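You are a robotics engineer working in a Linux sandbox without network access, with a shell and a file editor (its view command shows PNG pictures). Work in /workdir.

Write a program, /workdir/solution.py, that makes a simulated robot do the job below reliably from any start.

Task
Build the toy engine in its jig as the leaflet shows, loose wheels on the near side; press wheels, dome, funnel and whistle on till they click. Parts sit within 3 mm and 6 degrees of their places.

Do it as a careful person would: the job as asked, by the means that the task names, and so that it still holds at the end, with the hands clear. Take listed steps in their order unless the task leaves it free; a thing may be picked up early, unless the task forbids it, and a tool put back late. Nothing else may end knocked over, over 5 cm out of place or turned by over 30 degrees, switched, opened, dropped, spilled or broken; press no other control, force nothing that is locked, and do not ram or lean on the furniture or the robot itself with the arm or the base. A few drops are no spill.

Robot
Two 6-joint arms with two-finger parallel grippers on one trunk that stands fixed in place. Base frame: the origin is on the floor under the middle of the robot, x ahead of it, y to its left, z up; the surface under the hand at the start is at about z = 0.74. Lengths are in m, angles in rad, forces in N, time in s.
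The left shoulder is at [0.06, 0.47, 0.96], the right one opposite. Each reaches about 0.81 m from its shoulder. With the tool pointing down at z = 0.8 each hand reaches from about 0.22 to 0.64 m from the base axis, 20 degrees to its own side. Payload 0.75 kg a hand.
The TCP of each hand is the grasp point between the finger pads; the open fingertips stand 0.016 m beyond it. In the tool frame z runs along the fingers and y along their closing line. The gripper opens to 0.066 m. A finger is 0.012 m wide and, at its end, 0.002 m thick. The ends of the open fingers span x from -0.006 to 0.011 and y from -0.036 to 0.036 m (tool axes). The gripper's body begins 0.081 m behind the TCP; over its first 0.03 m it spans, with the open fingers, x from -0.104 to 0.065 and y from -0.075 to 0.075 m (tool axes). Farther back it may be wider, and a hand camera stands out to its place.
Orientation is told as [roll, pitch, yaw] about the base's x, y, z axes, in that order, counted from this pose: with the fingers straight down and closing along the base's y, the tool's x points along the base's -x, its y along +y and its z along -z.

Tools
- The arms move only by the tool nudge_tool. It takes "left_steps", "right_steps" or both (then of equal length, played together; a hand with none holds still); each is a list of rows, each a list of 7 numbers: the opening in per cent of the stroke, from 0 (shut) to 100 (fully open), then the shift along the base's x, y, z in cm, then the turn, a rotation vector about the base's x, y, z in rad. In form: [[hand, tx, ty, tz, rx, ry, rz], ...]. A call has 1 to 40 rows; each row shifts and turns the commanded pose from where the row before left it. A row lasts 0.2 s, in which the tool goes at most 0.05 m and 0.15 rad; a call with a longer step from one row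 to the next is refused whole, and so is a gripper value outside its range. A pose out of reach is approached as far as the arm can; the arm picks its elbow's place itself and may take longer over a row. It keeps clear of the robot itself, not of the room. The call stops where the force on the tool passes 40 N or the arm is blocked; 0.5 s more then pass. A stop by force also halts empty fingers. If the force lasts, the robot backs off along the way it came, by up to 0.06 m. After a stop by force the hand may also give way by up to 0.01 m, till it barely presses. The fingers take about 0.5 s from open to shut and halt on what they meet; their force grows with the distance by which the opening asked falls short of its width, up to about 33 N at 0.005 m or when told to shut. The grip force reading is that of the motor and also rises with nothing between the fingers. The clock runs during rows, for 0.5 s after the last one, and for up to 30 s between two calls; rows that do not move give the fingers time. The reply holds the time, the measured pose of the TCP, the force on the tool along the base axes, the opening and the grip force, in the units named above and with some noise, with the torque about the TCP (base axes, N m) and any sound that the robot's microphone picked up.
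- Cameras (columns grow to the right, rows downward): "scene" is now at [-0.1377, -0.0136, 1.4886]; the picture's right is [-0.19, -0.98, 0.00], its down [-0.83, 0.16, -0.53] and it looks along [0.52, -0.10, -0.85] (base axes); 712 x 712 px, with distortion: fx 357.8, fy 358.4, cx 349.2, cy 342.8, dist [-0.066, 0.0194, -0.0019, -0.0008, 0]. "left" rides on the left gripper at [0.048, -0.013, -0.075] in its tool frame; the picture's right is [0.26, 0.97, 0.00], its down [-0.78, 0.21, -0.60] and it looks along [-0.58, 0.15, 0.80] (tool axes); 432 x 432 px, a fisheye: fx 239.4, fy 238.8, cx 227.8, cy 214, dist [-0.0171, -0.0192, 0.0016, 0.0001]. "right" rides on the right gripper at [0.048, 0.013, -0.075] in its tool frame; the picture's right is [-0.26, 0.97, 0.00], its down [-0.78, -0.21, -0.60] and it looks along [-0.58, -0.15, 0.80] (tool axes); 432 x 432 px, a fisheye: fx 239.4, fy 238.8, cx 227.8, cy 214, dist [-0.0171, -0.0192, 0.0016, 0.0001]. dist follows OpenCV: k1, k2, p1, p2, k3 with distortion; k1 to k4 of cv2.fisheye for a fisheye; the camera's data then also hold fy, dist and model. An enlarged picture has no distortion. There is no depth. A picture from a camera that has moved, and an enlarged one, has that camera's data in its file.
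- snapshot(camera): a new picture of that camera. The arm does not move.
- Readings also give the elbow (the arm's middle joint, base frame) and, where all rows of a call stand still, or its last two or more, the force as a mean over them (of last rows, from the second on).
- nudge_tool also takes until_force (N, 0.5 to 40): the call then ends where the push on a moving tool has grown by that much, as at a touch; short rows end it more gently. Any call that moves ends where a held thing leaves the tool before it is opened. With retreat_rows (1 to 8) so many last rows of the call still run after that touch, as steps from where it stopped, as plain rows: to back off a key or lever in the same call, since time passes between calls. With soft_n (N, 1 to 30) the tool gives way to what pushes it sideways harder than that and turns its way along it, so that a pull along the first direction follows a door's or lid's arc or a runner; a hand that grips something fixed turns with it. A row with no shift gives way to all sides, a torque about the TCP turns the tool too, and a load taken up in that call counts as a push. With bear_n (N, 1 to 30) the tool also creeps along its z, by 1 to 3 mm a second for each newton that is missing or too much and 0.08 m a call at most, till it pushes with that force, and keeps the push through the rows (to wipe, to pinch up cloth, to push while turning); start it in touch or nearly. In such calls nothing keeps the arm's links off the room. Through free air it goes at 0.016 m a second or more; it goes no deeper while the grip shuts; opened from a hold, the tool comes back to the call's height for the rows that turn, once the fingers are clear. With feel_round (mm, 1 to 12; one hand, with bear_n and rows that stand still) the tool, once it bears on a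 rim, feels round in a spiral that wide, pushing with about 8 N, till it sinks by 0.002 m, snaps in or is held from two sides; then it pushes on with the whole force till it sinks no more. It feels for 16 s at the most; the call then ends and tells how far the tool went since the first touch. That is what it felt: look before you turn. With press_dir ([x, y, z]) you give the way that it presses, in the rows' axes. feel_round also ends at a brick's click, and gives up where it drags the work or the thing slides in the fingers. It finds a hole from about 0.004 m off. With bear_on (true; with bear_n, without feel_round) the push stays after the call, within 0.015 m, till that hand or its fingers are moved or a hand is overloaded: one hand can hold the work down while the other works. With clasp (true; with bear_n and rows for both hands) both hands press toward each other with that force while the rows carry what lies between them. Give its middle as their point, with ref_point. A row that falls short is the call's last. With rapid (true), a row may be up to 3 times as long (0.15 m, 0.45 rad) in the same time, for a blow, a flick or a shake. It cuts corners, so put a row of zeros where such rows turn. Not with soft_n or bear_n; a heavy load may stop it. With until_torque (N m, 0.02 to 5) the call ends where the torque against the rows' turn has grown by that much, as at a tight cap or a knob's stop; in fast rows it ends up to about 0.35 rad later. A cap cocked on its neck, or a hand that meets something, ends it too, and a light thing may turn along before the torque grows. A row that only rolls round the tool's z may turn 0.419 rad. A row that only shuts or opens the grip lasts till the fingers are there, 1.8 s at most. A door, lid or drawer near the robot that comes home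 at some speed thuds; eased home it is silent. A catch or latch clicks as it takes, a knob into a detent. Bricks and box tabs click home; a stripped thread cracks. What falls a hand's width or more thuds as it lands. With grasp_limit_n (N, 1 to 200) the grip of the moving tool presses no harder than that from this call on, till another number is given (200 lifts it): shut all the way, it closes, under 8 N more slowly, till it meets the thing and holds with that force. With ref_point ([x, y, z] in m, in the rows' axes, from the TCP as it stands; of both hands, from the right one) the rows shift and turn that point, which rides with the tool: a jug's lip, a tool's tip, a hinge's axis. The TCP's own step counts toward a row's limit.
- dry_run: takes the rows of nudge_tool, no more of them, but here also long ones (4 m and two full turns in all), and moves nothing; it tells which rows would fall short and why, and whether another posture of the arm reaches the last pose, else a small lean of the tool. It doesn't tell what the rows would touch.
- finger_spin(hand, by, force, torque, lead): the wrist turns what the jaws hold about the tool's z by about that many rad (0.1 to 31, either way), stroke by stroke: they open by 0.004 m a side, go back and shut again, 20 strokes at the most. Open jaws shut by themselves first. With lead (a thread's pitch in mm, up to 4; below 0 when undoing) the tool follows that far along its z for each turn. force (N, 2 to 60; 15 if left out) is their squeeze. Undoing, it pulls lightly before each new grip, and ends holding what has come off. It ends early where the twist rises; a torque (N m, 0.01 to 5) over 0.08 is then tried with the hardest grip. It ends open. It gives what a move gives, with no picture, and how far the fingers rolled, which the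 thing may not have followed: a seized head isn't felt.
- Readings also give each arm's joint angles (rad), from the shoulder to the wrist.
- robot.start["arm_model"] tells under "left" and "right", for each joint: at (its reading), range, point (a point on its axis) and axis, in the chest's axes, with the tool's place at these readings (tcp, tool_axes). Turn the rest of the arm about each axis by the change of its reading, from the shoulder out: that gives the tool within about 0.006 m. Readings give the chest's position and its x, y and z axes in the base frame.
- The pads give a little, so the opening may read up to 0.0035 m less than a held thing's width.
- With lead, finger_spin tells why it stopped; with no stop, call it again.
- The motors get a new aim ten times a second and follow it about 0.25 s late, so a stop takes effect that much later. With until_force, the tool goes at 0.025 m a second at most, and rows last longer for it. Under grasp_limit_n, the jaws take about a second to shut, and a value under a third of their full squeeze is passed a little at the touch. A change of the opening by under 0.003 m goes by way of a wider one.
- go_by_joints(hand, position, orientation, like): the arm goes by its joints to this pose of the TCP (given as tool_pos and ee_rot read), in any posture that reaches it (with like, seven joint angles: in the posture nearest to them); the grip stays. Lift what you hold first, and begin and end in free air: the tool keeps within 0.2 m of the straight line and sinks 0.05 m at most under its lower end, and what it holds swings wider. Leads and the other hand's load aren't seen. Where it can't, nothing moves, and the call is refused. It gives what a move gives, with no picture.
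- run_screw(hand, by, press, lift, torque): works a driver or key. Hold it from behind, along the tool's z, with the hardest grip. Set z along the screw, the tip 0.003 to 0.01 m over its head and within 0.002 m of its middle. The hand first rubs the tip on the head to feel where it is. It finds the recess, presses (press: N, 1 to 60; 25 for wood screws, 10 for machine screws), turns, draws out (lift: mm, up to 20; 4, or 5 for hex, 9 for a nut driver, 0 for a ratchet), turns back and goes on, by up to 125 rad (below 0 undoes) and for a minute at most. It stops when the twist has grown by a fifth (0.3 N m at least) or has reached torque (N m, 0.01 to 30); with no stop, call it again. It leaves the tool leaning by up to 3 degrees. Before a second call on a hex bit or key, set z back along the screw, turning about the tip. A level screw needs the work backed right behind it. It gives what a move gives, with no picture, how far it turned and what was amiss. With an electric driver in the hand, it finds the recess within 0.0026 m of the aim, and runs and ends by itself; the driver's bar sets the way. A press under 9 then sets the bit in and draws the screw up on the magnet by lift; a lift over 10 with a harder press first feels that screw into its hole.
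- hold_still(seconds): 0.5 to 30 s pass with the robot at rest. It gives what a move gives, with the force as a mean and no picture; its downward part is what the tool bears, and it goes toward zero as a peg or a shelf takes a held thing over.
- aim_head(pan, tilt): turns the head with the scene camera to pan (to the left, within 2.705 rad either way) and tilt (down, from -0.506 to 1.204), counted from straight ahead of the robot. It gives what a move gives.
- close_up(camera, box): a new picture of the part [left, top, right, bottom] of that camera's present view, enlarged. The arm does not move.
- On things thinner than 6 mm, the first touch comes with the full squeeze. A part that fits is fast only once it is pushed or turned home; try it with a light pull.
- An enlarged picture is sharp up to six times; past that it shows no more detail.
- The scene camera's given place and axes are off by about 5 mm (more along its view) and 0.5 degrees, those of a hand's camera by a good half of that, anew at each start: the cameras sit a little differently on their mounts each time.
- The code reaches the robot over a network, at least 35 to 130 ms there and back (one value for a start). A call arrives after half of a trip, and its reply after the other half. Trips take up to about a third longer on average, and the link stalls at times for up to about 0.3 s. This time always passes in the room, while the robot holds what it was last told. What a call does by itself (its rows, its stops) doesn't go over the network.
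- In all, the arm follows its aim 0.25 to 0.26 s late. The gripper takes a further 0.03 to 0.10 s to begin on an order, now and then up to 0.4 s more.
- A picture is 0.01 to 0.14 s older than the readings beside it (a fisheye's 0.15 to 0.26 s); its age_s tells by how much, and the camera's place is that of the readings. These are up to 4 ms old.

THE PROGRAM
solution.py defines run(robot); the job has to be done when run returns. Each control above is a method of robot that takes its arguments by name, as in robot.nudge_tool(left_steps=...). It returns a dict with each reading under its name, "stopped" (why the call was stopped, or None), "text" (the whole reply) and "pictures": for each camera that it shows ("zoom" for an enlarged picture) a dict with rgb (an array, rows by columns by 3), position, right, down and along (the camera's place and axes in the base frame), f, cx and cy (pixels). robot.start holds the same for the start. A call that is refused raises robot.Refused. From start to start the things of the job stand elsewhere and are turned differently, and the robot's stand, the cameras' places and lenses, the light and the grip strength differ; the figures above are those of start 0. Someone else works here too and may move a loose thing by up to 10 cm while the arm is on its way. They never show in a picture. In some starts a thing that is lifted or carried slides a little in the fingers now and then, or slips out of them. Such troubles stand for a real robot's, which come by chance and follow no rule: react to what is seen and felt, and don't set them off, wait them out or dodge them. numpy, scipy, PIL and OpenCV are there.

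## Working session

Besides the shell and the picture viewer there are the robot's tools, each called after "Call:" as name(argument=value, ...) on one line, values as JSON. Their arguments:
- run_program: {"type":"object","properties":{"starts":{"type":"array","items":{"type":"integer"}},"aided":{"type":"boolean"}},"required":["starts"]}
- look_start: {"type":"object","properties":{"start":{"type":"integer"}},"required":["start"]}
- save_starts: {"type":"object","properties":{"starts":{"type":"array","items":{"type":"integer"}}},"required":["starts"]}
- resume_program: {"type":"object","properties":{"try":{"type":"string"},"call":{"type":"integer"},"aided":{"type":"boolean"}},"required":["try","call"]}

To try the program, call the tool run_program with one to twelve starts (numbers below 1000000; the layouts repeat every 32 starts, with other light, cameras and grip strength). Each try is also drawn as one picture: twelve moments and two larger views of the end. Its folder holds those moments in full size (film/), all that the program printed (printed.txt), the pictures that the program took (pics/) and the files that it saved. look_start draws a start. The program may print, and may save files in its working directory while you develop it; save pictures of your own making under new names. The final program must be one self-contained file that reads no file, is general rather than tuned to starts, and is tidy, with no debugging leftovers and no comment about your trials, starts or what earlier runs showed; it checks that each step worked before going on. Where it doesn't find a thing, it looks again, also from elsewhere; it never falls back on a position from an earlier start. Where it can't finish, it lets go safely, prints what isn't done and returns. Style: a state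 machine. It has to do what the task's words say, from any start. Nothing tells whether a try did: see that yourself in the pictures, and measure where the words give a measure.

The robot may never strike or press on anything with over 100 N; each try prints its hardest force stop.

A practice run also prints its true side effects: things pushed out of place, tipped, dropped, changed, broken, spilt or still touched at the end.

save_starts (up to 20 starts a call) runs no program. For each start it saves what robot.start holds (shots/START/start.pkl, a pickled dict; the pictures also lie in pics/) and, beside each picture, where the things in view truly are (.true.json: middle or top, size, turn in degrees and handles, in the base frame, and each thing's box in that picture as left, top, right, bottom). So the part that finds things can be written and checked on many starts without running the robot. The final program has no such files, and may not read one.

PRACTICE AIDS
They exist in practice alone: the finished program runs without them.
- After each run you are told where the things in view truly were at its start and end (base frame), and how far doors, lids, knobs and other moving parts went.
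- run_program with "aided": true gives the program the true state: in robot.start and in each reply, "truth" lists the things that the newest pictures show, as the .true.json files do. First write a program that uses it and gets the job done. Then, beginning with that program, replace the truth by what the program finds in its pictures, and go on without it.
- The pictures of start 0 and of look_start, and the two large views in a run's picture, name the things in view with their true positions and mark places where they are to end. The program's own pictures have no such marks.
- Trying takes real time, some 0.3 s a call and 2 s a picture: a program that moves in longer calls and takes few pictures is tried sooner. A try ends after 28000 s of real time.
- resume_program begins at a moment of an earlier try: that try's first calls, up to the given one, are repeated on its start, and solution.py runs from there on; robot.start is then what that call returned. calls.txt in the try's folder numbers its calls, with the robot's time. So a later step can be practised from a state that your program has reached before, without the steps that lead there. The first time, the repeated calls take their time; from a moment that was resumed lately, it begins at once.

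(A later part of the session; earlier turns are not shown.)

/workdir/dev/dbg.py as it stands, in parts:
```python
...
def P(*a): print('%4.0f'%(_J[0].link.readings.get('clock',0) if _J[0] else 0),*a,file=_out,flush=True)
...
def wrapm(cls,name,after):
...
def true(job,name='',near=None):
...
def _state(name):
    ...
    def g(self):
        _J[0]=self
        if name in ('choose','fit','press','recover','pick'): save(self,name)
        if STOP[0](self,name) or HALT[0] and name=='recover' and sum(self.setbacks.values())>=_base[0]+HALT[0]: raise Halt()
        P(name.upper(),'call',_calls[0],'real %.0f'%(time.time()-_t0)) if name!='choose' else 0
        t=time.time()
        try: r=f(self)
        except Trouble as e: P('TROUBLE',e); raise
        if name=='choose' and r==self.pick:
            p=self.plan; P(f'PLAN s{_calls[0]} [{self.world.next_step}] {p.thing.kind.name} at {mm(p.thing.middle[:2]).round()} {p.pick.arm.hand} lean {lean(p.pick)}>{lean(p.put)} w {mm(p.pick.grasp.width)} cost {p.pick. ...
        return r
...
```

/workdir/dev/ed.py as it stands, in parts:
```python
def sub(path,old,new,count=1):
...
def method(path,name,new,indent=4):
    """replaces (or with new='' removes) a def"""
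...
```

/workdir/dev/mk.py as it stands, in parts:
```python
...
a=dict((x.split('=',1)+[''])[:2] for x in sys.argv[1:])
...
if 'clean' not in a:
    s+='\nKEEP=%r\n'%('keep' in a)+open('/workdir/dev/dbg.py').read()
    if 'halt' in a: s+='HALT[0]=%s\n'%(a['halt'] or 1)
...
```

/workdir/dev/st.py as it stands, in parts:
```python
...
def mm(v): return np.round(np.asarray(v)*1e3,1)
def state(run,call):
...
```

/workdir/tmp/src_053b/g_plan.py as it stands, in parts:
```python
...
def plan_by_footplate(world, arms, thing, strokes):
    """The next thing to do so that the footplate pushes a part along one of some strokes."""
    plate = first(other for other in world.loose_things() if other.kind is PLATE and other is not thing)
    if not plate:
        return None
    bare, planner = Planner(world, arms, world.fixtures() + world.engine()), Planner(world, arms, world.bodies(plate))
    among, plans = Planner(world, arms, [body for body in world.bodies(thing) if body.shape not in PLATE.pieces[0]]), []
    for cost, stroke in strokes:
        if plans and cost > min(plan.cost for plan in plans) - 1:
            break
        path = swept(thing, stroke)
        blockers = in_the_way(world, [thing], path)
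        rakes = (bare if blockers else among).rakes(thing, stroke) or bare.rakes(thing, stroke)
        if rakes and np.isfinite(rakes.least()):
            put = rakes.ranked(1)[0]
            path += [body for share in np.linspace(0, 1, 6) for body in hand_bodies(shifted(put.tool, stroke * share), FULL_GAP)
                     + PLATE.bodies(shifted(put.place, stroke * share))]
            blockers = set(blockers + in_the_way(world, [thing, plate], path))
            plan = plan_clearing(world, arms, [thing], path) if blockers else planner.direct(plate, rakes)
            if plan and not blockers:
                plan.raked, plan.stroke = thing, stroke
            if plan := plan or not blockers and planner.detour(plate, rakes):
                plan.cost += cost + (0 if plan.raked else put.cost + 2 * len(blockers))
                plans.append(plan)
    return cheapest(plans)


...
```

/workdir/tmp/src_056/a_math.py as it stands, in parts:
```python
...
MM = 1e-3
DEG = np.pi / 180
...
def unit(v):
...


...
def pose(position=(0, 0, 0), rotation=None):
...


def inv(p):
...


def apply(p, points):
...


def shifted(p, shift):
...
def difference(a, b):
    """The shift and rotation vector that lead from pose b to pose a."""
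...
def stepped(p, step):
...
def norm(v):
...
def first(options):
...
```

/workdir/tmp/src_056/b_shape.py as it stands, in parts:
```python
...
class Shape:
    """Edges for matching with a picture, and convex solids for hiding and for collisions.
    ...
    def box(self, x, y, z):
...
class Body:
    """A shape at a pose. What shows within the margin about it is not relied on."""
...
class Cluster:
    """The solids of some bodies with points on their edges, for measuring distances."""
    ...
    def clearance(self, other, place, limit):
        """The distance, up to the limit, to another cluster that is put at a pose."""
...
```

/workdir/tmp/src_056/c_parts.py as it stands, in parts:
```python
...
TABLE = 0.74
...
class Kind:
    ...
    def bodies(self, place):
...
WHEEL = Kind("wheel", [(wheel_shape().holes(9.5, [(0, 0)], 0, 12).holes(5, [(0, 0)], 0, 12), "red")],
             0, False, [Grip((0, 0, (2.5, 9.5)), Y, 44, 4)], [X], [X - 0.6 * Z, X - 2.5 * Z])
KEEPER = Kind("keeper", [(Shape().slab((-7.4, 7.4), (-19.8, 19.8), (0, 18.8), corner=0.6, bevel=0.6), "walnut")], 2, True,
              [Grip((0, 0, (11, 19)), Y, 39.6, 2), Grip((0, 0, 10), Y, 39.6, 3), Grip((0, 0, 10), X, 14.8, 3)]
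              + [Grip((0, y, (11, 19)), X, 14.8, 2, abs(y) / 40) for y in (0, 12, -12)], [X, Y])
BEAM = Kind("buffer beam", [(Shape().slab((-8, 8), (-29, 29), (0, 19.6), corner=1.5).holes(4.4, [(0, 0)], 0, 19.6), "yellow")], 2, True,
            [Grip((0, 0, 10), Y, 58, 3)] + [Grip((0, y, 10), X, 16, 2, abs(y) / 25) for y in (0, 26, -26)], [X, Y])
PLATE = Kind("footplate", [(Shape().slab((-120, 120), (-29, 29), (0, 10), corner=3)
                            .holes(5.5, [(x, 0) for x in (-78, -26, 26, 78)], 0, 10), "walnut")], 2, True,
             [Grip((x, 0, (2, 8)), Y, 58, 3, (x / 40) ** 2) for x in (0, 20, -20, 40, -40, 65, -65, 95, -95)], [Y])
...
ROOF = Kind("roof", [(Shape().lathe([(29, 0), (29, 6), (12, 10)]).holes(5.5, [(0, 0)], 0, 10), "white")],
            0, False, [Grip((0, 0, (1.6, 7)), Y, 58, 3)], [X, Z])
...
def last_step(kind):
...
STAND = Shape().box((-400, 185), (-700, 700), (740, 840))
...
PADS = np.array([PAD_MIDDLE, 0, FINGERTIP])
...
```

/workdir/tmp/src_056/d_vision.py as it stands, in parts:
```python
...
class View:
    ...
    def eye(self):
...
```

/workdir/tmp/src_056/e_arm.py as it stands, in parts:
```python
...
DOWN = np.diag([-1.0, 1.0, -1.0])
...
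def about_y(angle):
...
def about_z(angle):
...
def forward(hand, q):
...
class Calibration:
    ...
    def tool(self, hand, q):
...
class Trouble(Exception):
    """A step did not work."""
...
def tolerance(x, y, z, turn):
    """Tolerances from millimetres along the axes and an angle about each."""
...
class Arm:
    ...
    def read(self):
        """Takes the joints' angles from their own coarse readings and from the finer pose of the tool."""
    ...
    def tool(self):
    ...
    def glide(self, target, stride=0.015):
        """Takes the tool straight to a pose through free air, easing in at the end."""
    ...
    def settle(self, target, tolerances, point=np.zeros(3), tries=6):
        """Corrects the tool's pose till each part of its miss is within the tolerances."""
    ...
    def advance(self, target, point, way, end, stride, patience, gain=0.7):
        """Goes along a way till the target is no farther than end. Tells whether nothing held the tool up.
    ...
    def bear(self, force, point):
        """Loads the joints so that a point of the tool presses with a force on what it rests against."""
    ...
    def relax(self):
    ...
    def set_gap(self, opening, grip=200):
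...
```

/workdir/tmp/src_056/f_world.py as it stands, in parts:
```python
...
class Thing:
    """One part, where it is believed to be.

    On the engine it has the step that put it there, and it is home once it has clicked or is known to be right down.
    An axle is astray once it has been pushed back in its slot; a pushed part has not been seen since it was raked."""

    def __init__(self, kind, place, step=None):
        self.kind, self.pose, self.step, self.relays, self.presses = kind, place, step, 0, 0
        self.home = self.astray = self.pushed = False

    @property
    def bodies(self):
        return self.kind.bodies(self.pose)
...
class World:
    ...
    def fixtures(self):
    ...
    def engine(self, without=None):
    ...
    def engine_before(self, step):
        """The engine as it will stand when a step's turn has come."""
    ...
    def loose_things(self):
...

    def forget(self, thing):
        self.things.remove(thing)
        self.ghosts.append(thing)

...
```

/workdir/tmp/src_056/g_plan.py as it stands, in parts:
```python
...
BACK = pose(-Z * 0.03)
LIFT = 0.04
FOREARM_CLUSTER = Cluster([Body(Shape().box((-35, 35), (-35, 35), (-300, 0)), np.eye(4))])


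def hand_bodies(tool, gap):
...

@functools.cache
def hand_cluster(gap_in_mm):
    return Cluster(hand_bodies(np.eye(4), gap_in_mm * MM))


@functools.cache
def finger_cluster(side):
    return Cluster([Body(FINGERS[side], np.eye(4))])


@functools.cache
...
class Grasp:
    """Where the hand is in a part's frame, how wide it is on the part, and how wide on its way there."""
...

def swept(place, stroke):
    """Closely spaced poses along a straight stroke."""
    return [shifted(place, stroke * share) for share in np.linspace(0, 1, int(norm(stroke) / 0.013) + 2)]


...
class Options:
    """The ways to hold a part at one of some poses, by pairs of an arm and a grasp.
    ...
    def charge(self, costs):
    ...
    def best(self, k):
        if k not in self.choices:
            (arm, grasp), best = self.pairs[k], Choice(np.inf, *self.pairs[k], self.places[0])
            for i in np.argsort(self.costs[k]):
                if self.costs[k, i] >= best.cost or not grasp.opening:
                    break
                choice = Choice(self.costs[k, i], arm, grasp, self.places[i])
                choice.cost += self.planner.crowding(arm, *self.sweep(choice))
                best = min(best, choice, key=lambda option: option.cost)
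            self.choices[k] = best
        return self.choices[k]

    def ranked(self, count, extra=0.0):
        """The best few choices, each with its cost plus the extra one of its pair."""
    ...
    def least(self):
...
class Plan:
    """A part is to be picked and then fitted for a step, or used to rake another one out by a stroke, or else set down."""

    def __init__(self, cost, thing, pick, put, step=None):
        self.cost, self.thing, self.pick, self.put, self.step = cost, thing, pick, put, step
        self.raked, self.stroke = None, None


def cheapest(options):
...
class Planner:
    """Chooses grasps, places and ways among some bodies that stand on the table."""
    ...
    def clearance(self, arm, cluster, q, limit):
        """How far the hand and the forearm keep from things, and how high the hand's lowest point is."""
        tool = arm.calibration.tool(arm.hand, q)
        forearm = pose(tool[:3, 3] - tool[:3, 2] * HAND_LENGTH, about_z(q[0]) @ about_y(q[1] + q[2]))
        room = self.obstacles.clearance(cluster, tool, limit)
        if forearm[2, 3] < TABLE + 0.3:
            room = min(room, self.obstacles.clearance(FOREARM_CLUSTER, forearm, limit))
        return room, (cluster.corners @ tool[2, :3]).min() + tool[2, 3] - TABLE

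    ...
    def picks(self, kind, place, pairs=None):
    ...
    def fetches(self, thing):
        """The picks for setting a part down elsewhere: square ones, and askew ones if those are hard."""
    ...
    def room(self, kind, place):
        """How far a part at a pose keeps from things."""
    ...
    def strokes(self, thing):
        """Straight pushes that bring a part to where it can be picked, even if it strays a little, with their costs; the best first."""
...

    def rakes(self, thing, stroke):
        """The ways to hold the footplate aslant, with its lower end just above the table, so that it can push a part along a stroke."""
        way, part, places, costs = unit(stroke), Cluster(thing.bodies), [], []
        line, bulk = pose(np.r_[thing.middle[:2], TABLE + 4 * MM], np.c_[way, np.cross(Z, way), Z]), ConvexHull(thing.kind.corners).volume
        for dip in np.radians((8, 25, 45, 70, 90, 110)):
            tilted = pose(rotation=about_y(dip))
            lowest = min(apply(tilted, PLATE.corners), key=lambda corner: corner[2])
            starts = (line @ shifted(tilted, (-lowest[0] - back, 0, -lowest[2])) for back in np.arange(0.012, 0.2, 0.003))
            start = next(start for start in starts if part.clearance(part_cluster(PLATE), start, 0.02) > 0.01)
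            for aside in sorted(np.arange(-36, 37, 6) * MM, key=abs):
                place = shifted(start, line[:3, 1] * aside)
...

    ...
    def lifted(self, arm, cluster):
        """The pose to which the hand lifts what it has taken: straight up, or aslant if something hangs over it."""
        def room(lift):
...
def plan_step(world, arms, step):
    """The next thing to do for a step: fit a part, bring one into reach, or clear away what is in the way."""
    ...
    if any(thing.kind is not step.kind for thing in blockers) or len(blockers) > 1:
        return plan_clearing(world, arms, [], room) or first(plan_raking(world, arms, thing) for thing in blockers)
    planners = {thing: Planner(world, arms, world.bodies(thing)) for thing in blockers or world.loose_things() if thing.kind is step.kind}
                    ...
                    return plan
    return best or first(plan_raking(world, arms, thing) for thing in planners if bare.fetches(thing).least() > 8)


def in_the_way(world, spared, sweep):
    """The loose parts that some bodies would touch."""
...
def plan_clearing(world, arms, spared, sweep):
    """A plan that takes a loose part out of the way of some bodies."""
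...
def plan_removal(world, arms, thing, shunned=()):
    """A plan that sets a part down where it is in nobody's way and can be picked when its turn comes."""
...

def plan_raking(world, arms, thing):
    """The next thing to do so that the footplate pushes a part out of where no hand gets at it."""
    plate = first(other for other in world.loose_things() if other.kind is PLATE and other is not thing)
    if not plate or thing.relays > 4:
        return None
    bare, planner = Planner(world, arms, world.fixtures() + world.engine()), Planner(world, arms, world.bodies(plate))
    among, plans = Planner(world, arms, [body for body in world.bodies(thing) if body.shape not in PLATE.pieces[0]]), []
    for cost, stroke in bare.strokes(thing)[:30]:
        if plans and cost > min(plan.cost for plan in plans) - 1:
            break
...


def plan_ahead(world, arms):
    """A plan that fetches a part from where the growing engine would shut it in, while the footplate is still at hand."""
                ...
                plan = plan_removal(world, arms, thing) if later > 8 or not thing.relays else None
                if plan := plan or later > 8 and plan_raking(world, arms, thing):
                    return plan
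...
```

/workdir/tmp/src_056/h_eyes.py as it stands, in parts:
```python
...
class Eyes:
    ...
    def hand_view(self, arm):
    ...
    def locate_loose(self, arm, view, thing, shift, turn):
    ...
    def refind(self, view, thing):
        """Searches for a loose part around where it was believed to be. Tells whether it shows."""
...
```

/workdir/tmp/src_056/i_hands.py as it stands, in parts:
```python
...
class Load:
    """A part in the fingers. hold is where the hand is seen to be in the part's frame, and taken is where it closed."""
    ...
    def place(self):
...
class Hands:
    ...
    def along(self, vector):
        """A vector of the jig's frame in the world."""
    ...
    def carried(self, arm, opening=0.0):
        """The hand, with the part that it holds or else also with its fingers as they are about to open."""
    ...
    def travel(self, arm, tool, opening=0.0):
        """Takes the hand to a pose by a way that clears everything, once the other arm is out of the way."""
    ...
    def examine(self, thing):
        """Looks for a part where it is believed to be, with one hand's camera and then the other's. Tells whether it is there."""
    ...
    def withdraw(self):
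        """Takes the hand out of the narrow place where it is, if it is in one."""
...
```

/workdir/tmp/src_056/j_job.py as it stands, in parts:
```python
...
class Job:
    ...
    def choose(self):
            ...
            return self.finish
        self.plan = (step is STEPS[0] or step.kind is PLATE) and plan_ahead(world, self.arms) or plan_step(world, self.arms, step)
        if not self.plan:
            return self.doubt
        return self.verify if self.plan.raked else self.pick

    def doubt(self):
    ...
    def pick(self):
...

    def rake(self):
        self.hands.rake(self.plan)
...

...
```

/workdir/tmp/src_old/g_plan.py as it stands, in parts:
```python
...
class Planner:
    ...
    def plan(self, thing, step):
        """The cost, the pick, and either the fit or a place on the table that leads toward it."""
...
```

View /workdir/tmp/top.png

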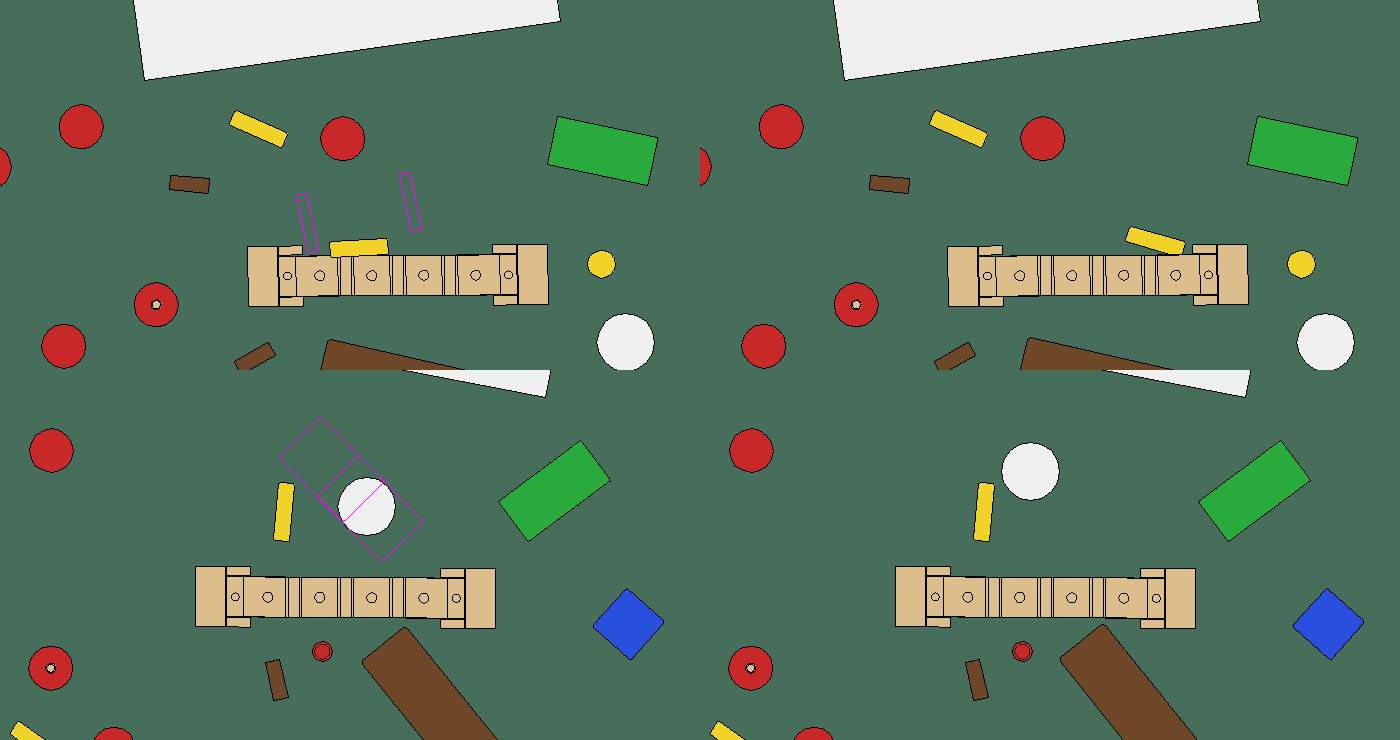

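```bash
cd /workdir; cat > tmp/q.py <<'E'
exec(open('/workdir/dev/st.py').read())
for r,c,k in (('056_start57',182,ROOF),('056_start57',1044,ROOF),('056_start40',163,BEAM)):
    j=state(r,c); w=j.world; t=min((t for t in w.loose_things() if t.kind is k),key=lambda t:norm(t.middle-w.jig[:3,3]))
    now=Planner(w,j.arms,w.fixtures()+w.engine()); t0=time.time()
    print(r,c,mm(t.middle),t.relays,'later',Planner(w,j.arms,w.fixtures()+w.engine_before(last_step(k))).picks(k,t.pose).least(),'now',now.picks(k,t.pose).least(),'fetch',now.fetches(t).least(),Planner(w,j.arms,w.bodies(t)).fetches(t).least(),'%.0fs'%(time.time()-t0))
    t0=time.time(); print(' removal',plan_removal(w,j.arms,t),'%.0fs'%(time.time()-t0))
    t0=time.time(); s=now.strokes(t); print(' strokes',len(s),[(round(a,1),mm(b[:2]).round().tolist()) for a,b in s[:12]],'%.0fs'%(time.time()-t0))
    t0=time.time(); p=plan_raking(w,j.arms,t); print(' raking',p and (p.cost,p.raked,p.stroke),'%.0fs'%(time.time()-t0))
E
python3 tmp/q.py
```

```text
056_start57 182 [608.6  19.4 743.3] 1 later inf now inf fetch inf inf 1s
 removal None 0s
 strokes 0 [] 0s
 raking None 0s
056_start57 1044 [608.6  19.4 743.3] 1 later inf now inf fetch inf inf 0s
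 removal None 0s
 strokes 0 [] 0s
 raking None 0s
056_start40 163 [ 468.2 -105.5  749.5] 1 later inf now inf fetch inf inf 11s
 removal None 3s
 strokes 27 [(np.float64(1.9), [31.0, -46.0]), (np.float64(3.5), [21.0, -51.0]), (np.float64(4.2), [30.0, -6.0]), (np.float64(4.4), [28.0, -11.0]), (np.float64(4.4), [30.0, 0.0]), (np.float64(4.5), [54.0, 11.0]), (np.float64(4.9), [29.0, 6.0]), (np.float64(4.9), [51.0, 21.0]), (np.float64(5.2), [74.0, 75.0]), (np.float64(5.3), [25.0, 128.0]), (np.float64(5.6), [28.0, 12.0]), (np.float64(5.8), [56.0, 57.0])] 4s
 raking None 38s
```

```bash
cd /workdir; cat > tmp/e.py <<'E'
exec(open('/workdir/dev/ed.py').read())
# stand as the controller reckons it
sub('g','''FOREARM_CLUSTER = Cluster([Body(Shape().box((-35, 35), (-35, 35), (-300, 0)), np.eye(4))])
''','''FOREARM_CLUSTER = Cluster([Body(Shape().box((-35, 35), (-35, 35), (-300, 0)), np.eye(4))])
STAND_CLUSTER = Cluster([Body(STAND, np.eye(4))])
''')
sub('g','''        """How far the hand and the forearm keep from things, and how high the hand's lowest point is."""''',
'''        """How far the hand and the forearm keep from things, and how high the hand's lowest point is.

        The robot keeps clear of its stand by its own readings, so that is checked as well."""''')
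sub('g','''        room = self.obstacles.clearance(cluster, tool, limit)
        if forearm''','''        room = min(self.obstacles.clearance(cluster, tool, limit), STAND_CLUSTER.clearance(cluster, forward(arm.hand, q), limit) + 2 * MM)
        if forearm''')
sub('g',"if self.costs[k, i] >= best.cost or not grasp.opening:","if self.costs[k, i] >= best.cost or grasp.opening is None:")
sub('g','''def swept(place, stroke):''','''@functools.cache
def fingertip_grasps():
    """The shut hand in many leans and turns, with its lowest point on the origin."""
    tips, angles = hand_cluster(0).corners[hand_cluster(0).corners[:, 2] > 0], np.arange(12) * np.pi / 6
    turns = [about_z(heading) @ about_y(lean) @ about_z(yaw) @ DOWN
             for lean in np.arange(8, 65, 8) * DEG for heading in angles for yaw in angles]
    return [Grasp(pose(-turn @ tips[(tips @ turn[2]).argmin()], turn), 0, 0) for turn in turns]


def swept(place, stroke):''')
sub('g','''    """A part is to be picked and then fitted for a step, or used to rake another one out by a stroke, or else set down."""

    def __init__(self, cost, thing, pick, put, step=None):
        self.cost, self.thing, self.pick, self.put, self.step = cost, thing, pick, put, step
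        self.raked, self.stroke = None, None
''','''    """A part is to be picked and then fitted for a step, or used to rake another one out by a stroke, or else set down.

    With nowhere to put it, it is just dragged along the stroke."""

    def __init__(self, cost, thing, pick, put, step=None, stroke=None):
        self.cost, self.thing, self.pick, self.put, self.step, self.stroke, self.raked = cost, thing, pick, put, step, stroke, None
''')
sub('g','''    def rakes(self, thing, stroke):''','''    def touches(self, thing):
        """The best few ways to press the shut fingertips on a part's top: in its middle, or else toward its rim."""
        corners = apply(thing.pose, thing.kind.corners)
        top = corners[corners[:, 2] > corners[:, 2].max() - 0.5 * MM]
        middle, ways = top.mean(0), [about_z(heading) @ X for heading in np.arange(6) * np.pi / 3]
        points = [middle] + [middle + 0.65 * (top[(top @ way).argmax()] - middle) for way in ways]
        options = Options(self, list(itertools.product(self.arms, fingertip_grasps())), np.array([pose(point) for point in points]), Z * LIFT, False)
        options.charge([0] + [1.5] * len(ways))
        return options.ranked(24)

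    def drag(self, thing, touches, stroke):
        """The best plan that draws a part along a stroke with one of the touches."""
        return cheapest(Plan(touch.cost / 2 + on.cost / 2, thing, touch, None, stroke=stroke) for touch in touches
                        for on in Options(self, [(touch.arm, touch.grasp)], touch.place[None], stroke, True).ranked(1))

    def rakes(self, thing, stroke):''')
sub('g','''        return plan_clearing(world, arms, [], room) or first(plan_raking(world, arms, thing) for thing in blockers)''',
'''        return plan_clearing(world, arms, [], room) or first(plan_freeing(world, arms, thing) for thing in blockers)''')
sub('g','''    return best or first(plan_raking(world, arms, thing) for thing in planners if bare.fetches(thing).least() > 8)''',
'''    return best or first(plan_freeing(world, arms, thing) for thing in planners if bare.fetches(thing).least() > 8)''')
sub('g','''later > 8 and plan_raking(world, arms, thing):''','''later > 8 and plan_freeing(world, arms, thing):''')
sub('g','''def plan_raking(world, arms, thing):
    """The next thing to do so that the footplate pushes a part out of where no hand gets at it."""
    plate = first(other for other in world.loose_things() if other.kind is PLATE and other is not thing)
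    if not plate or thing.relays > 4:
        return None
''','''def plan_freeing(world, arms, thing):
    """The next thing to do to get a part out of where no hand can grasp it. If dragging does not help, raking gets its turn."""
    if thing.relays > 5:
        return None
    strokes = Planner(world, arms, world.fixtures() + world.engine()).strokes(thing)[:30]
    return first(means(world, arms, thing, strokes) for means in (plan_dragging, plan_raking)[::-1 if thing.relays % 3 == 2 else 1])


def plan_dragging(world, arms, thing, strokes):
    """The next thing to do so that the fingertips draw a low part along one of the strokes."""
    if thing.middle[2] > TABLE + 0.011 or thing.propped:
        return None
    bare, plans = Planner(world, arms, world.fixtures() + world.engine()), []
    touches = bare.touches(thing)
    for cost, stroke in strokes:
        if plans and cost > min(plan.cost for plan in plans) - 1:
            break
        if drag := bare.drag(thing, touches, stroke):
            path = [body for passed in swept(thing.pose, stroke) for body in thing.kind.bodies(passed)]
            path += [body for tool in [drag.pick.tool @ BACK] + swept(drag.pick.tool, stroke) for body in hand_bodies(tool, 0)]
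            blockers = in_the_way(world, [thing], path)
            if plan := plan_clearing(world, arms, [thing], path) if blockers else drag:
                plan.cost = cost + drag.cost + 3 * len(blockers)
                plans.append(plan)
    return cheapest(plans)


def plan_raking(world, arms, thing, strokes):
    """The next thing to do so that the footplate pushes a part along one of the strokes."""
    if not (plate := first(other for other in world.loose_things() if other.kind is PLATE and other is not thing)):
        return None
''')
sub('g',"    for cost, stroke in bare.strokes(thing)[:30]:\n","    for cost, stroke in strokes:\n")
# world
sub('f',"< 0.775\n","< 0.85\n")
sub('f','''    def forget(self, thing):''','''    def level(self):
        """Puts the loose parts right on the table; close looks leave them a little above or below it."""
        for thing in self.loose_things():
            thing.pose = shifted(thing.pose, Z * (TABLE - apply(thing.pose, thing.kind.corners)[:, 2].min()))

    def forget(self, thing):''')
sub('f',"a pushed part has not been seen since it was raked","a pushed part has not been seen since it was dragged or raked")
sub('j','''        self.plan = (step is''','''        world.level()
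        self.plan = (step is''')
sub('j',"        return self.verify if self.plan.raked else self.pick\n","        return self.verify if self.plan.raked else self.pick if self.plan.put else self.drag\n")
sub('j','''    def rake(self):''','''    def drag(self):
        return self.survey if self.hands.drag(self.plan) else self.choose

    def rake(self):''')
method('i','grasp','''
    def approach(self, thing, choice):
        """Looks at a part and brings the hand nearly to it. Gives the hand's pose at the part, or None if that has been moved."""
        arm, hold = choice.arm, inv(thing.pose) @ choice.tool
        self.travel(arm, shifted(choice.tool @ BACK, Z * 0.025), opening=choice.grasp.opening)
        for doubt, back in ((3 * MM, 0.022), (1 * MM, 0.004)):
            view = self.eyes.hand_view(arm)
            if not self.eyes.locate_loose(arm, view, thing, doubt, 12 * doubt):
                if not self.eyes.refind(view, thing):
                    self.world.forget(thing)
                    raise Trouble(f"the {thing.kind.name} is not where it was")
                self.withdraw()
                return None
            self.way_out = thing.pose @ hold @ BACK
            arm.glide(thing.pose @ hold @ pose(-Z * back))
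        arm.settle(thing.pose @ hold @ pose(-Z * back), tolerance(1.5, 1.5, 1.5, 0.03), PADS)
        return thing.pose @ hold

    def grasp(self, thing, choice):
        """Closes the fingers on a part. Tells whether it still lay where the choice was made for."""
        arm, grasp = choice.arm, choice.grasp
        try:
            if (target := self.approach(thing, choice)) is None:
                return False
            arm.settle(target, tolerance(1, 1, 0.8, 0.03), PADS)
            arm.set_gap(0)
            off, closing = difference(grasp.tool @ inv(target) @ arm.tool, grasp.tool), grasp.tool[:3, 1]
            load = Load(arm, thing, grasp, stepped(grasp.tool, np.r_[off[:3] - closing * (off[:3] @ closing), closing * (off[3:] @ closing)]))
            if not load.firm:
                arm.set_gap(grasp.opening)
                raise Trouble(f"the fingers did not close squarely on the {thing.kind.name}")
        except Trouble:
            grasp.cost += 1.5 * (thing in self.world.things)
            raise
        self.load = load
        self.way_out = Planner(self.world, self.arms, self.world.bodies(thing)).lifted(arm, self.carried(arm))
        return True

    def drag(self, plan):
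        """Presses the shut fingertips on a part and draws it along. Tells whether it still lay where the plan was made for."""
        arm, thing, tip = plan.pick.arm, plan.thing, inv(plan.pick.grasp.tool)[:3, 3]
        if (target := self.approach(thing, plan.pick)) is None:
            return False
        thing.relays, thing.pushed = thing.relays + 1, True
        arm.advance(target, tip, -Z, -4 * MM, 2 * MM, 2.5 * MM)
        arm.bear(-Z * 3, tip)
        start = arm.tool
        arm.advance(shifted(start, plan.stroke), tip, unit(plan.stroke), 0, 6 * MM, 8 * MM, gain=0)
        arm.relax()
        self.way_out, thing.pose = arm.tool @ BACK, shifted(thing.pose, (arm.tool - start)[:3, 3] * (1, 1, 0))
        self.withdraw()
        return True
''')
E
python3 tmp/e.py; python3 dev/mk.py halt=10; cat dev/lib.py | head -20; ls dev; cat > tmp/q.py <<'E'
exec(open('/workdir/dev/st.py').read())
def lean(c): return round(np.degrees(np.arccos(-c.tool[2,2])))
def show(p): return p and (round(p.cost,1),p.thing.kind.name,p.pick.arm.hand,lean(p.pick),round(p.pick.cost,1),'RAKE' if p.raked else 'DRAG' if not p.put else 'FIT' if p.step else 'move',p.stroke is not None and mm(p.stroke[:2]).round(),p.put is None and mm(p.pick.place[:3,3]-p.thing.middle))
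for r,c in (('056_start57',0),('056_start57',182),('056_start57',1044),('056_start40',0),('056_start40',163)):
    j=state(r,c); w=j.world; w.level(); t0=time.time()
    print(r,c,show(plan_ahead(w,j.arms)),'%.0fs'%(time.time()-t0),flush=True)
j=state('056_start31',1034); w=j.world; w.level(); t0=time.time(); print(show(plan_step(w,j.arms,w.next_step)),'%.0fs'%(time.time()-t0))
j=state('056_start33',0); w=j.world; t=min(w.things,key=lambda t:norm(t.middle-(.652,.068,.746))); t.pose=shifted(t.pose,np.array([.079,.005,0])); t0=time.time(); print(show(plan_freeing(w,j.arms,t)),'%.0fs'%(time.time()-t0))
E
python3 tmp/q.py
```

```text
2823 lines
import os; os.environ['OMP_NUM_THREADS']='1'; os.environ['OPENBLAS_NUM_THREADS']='1'
import glob,json,pickle,time,sys
from PIL import Image
for _f in sorted(glob.glob('/workdir/src/*.py')): exec(compile(open(_f).read(),_f,'exec'))
np.set_printoptions(precision=2,suppress=True,linewidth=170)
def load(run,n):
    f=glob.glob(f'/workdir/runs/{run}/pics/{n:03d}_*.png' if isinstance(n,int) else f'/workdir/runs/{run}/pics/{n}.png')[0]
    p=json.load(open(f[:-4]+'.json')); p['rgb']=np.array(Image.open(f).convert('RGB')); return p
def names_of(run): return [f.split('/')[-1][:-4] for f in sorted(glob.glob(f'/workdir/runs/{run}/pics/*.png'))]
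def tile(ims,cols,out='/workdir/tmp/m.png'):
    while len(ims)%cols: ims=ims+[ims[0]*0]
    Image.fromarray(np.vstack([np.hstack(ims[i:i+cols]) for i in range(0,len(ims),cols)])).save(out)
def dots(im,uv,col,s=1,r=12):
    for u,w in uv: cv2.circle(im,(int(((u+.5)*s-.5)*16),int(((w+.5)*s-.5)*16)),r,col,-1,cv2.LINE_AA,4)
KINDS=list(dict.fromkeys(s.kind for s in STEPS))
def kind_of(name): return next((k for k in KINDS[::-1] if name.endswith(k.name)),None)
def truth(st):
    d={}
    for f in sorted(glob.glob(f'/workdir/shots/{st}/pics/*.true.json')):
        for t in json.load(open(f))['things']: d[t['name'],tuple(t['centre'])]=t
an5.py
an6.py
an7.py
ax.py
base0.py
bore.py
build.py
col.py
col2.py
col3.py
col4.py
dbg.py
det.py
det2.py
e1.py
e10.py
e11.py
e12.py
e13.py
e14.py
e15.py
e16.py
e17.py
e18.py
e19.py
e2.py
e20.py
e21.py
e3.py
e4.py
e5.py
e6.py
e7.py
e8.py
e9.py
ed.py
fitjig.py
fr.py
fr2.py
fr3.py
held.py
kin.py
kin2.py
kin3.py
kin4.py
lib.py
log.sh
meas.py
mfing.py
mfing2.py
mfing3.py
mfing4.py
mjig.py
mk.py
mont.py
mparts.py
pinch.py
plan_mc.py
plan_test.py
reach.py
replay.py
rev.py
series.py
sk.py
st.py
stat.py
sum.sh
tip.py
top.py
x1.py
x2.py
x3.py
x4.py
x_probe.py
056_start57 0 (np.float64(6.0), 'roof', 'right', 32, np.float64(4.9), 'DRAG', array([ 21., -51.]), array([ 3. , -7.2,  5. ])) 11s
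056_start57 182 (np.float64(4.2), 'roof', 'left', 41, np.float64(2.6), 'move', False, False) 1s
056_start57 1044 (np.float64(4.3), 'roof', 'left', 40, np.float64(2.7), 'move', False, False) 1s
056_start40 0 (np.float64(10.3), 'buffer beam', 'right', 32, np.float64(3.7), 'DRAG', array([ 45., -66.]), array([  5.9, -17.7,   9.8])) 27s
056_start40 163 (np.float64(5.4), 'buffer beam', 'right', 24, np.float64(1.9), 'DRAG', array([30., -6.]), array([ 9.4, 16.9,  9.8])) 19s
(np.float64(9.2), 'footplate', 'right', 28, np.float64(3.7), 'move', False, False) 15s
(np.float64(8.0), 'footplate', 'left', 45, np.float64(1.1), 'RAKE', array([-56.,  58.]), False) 9s
```

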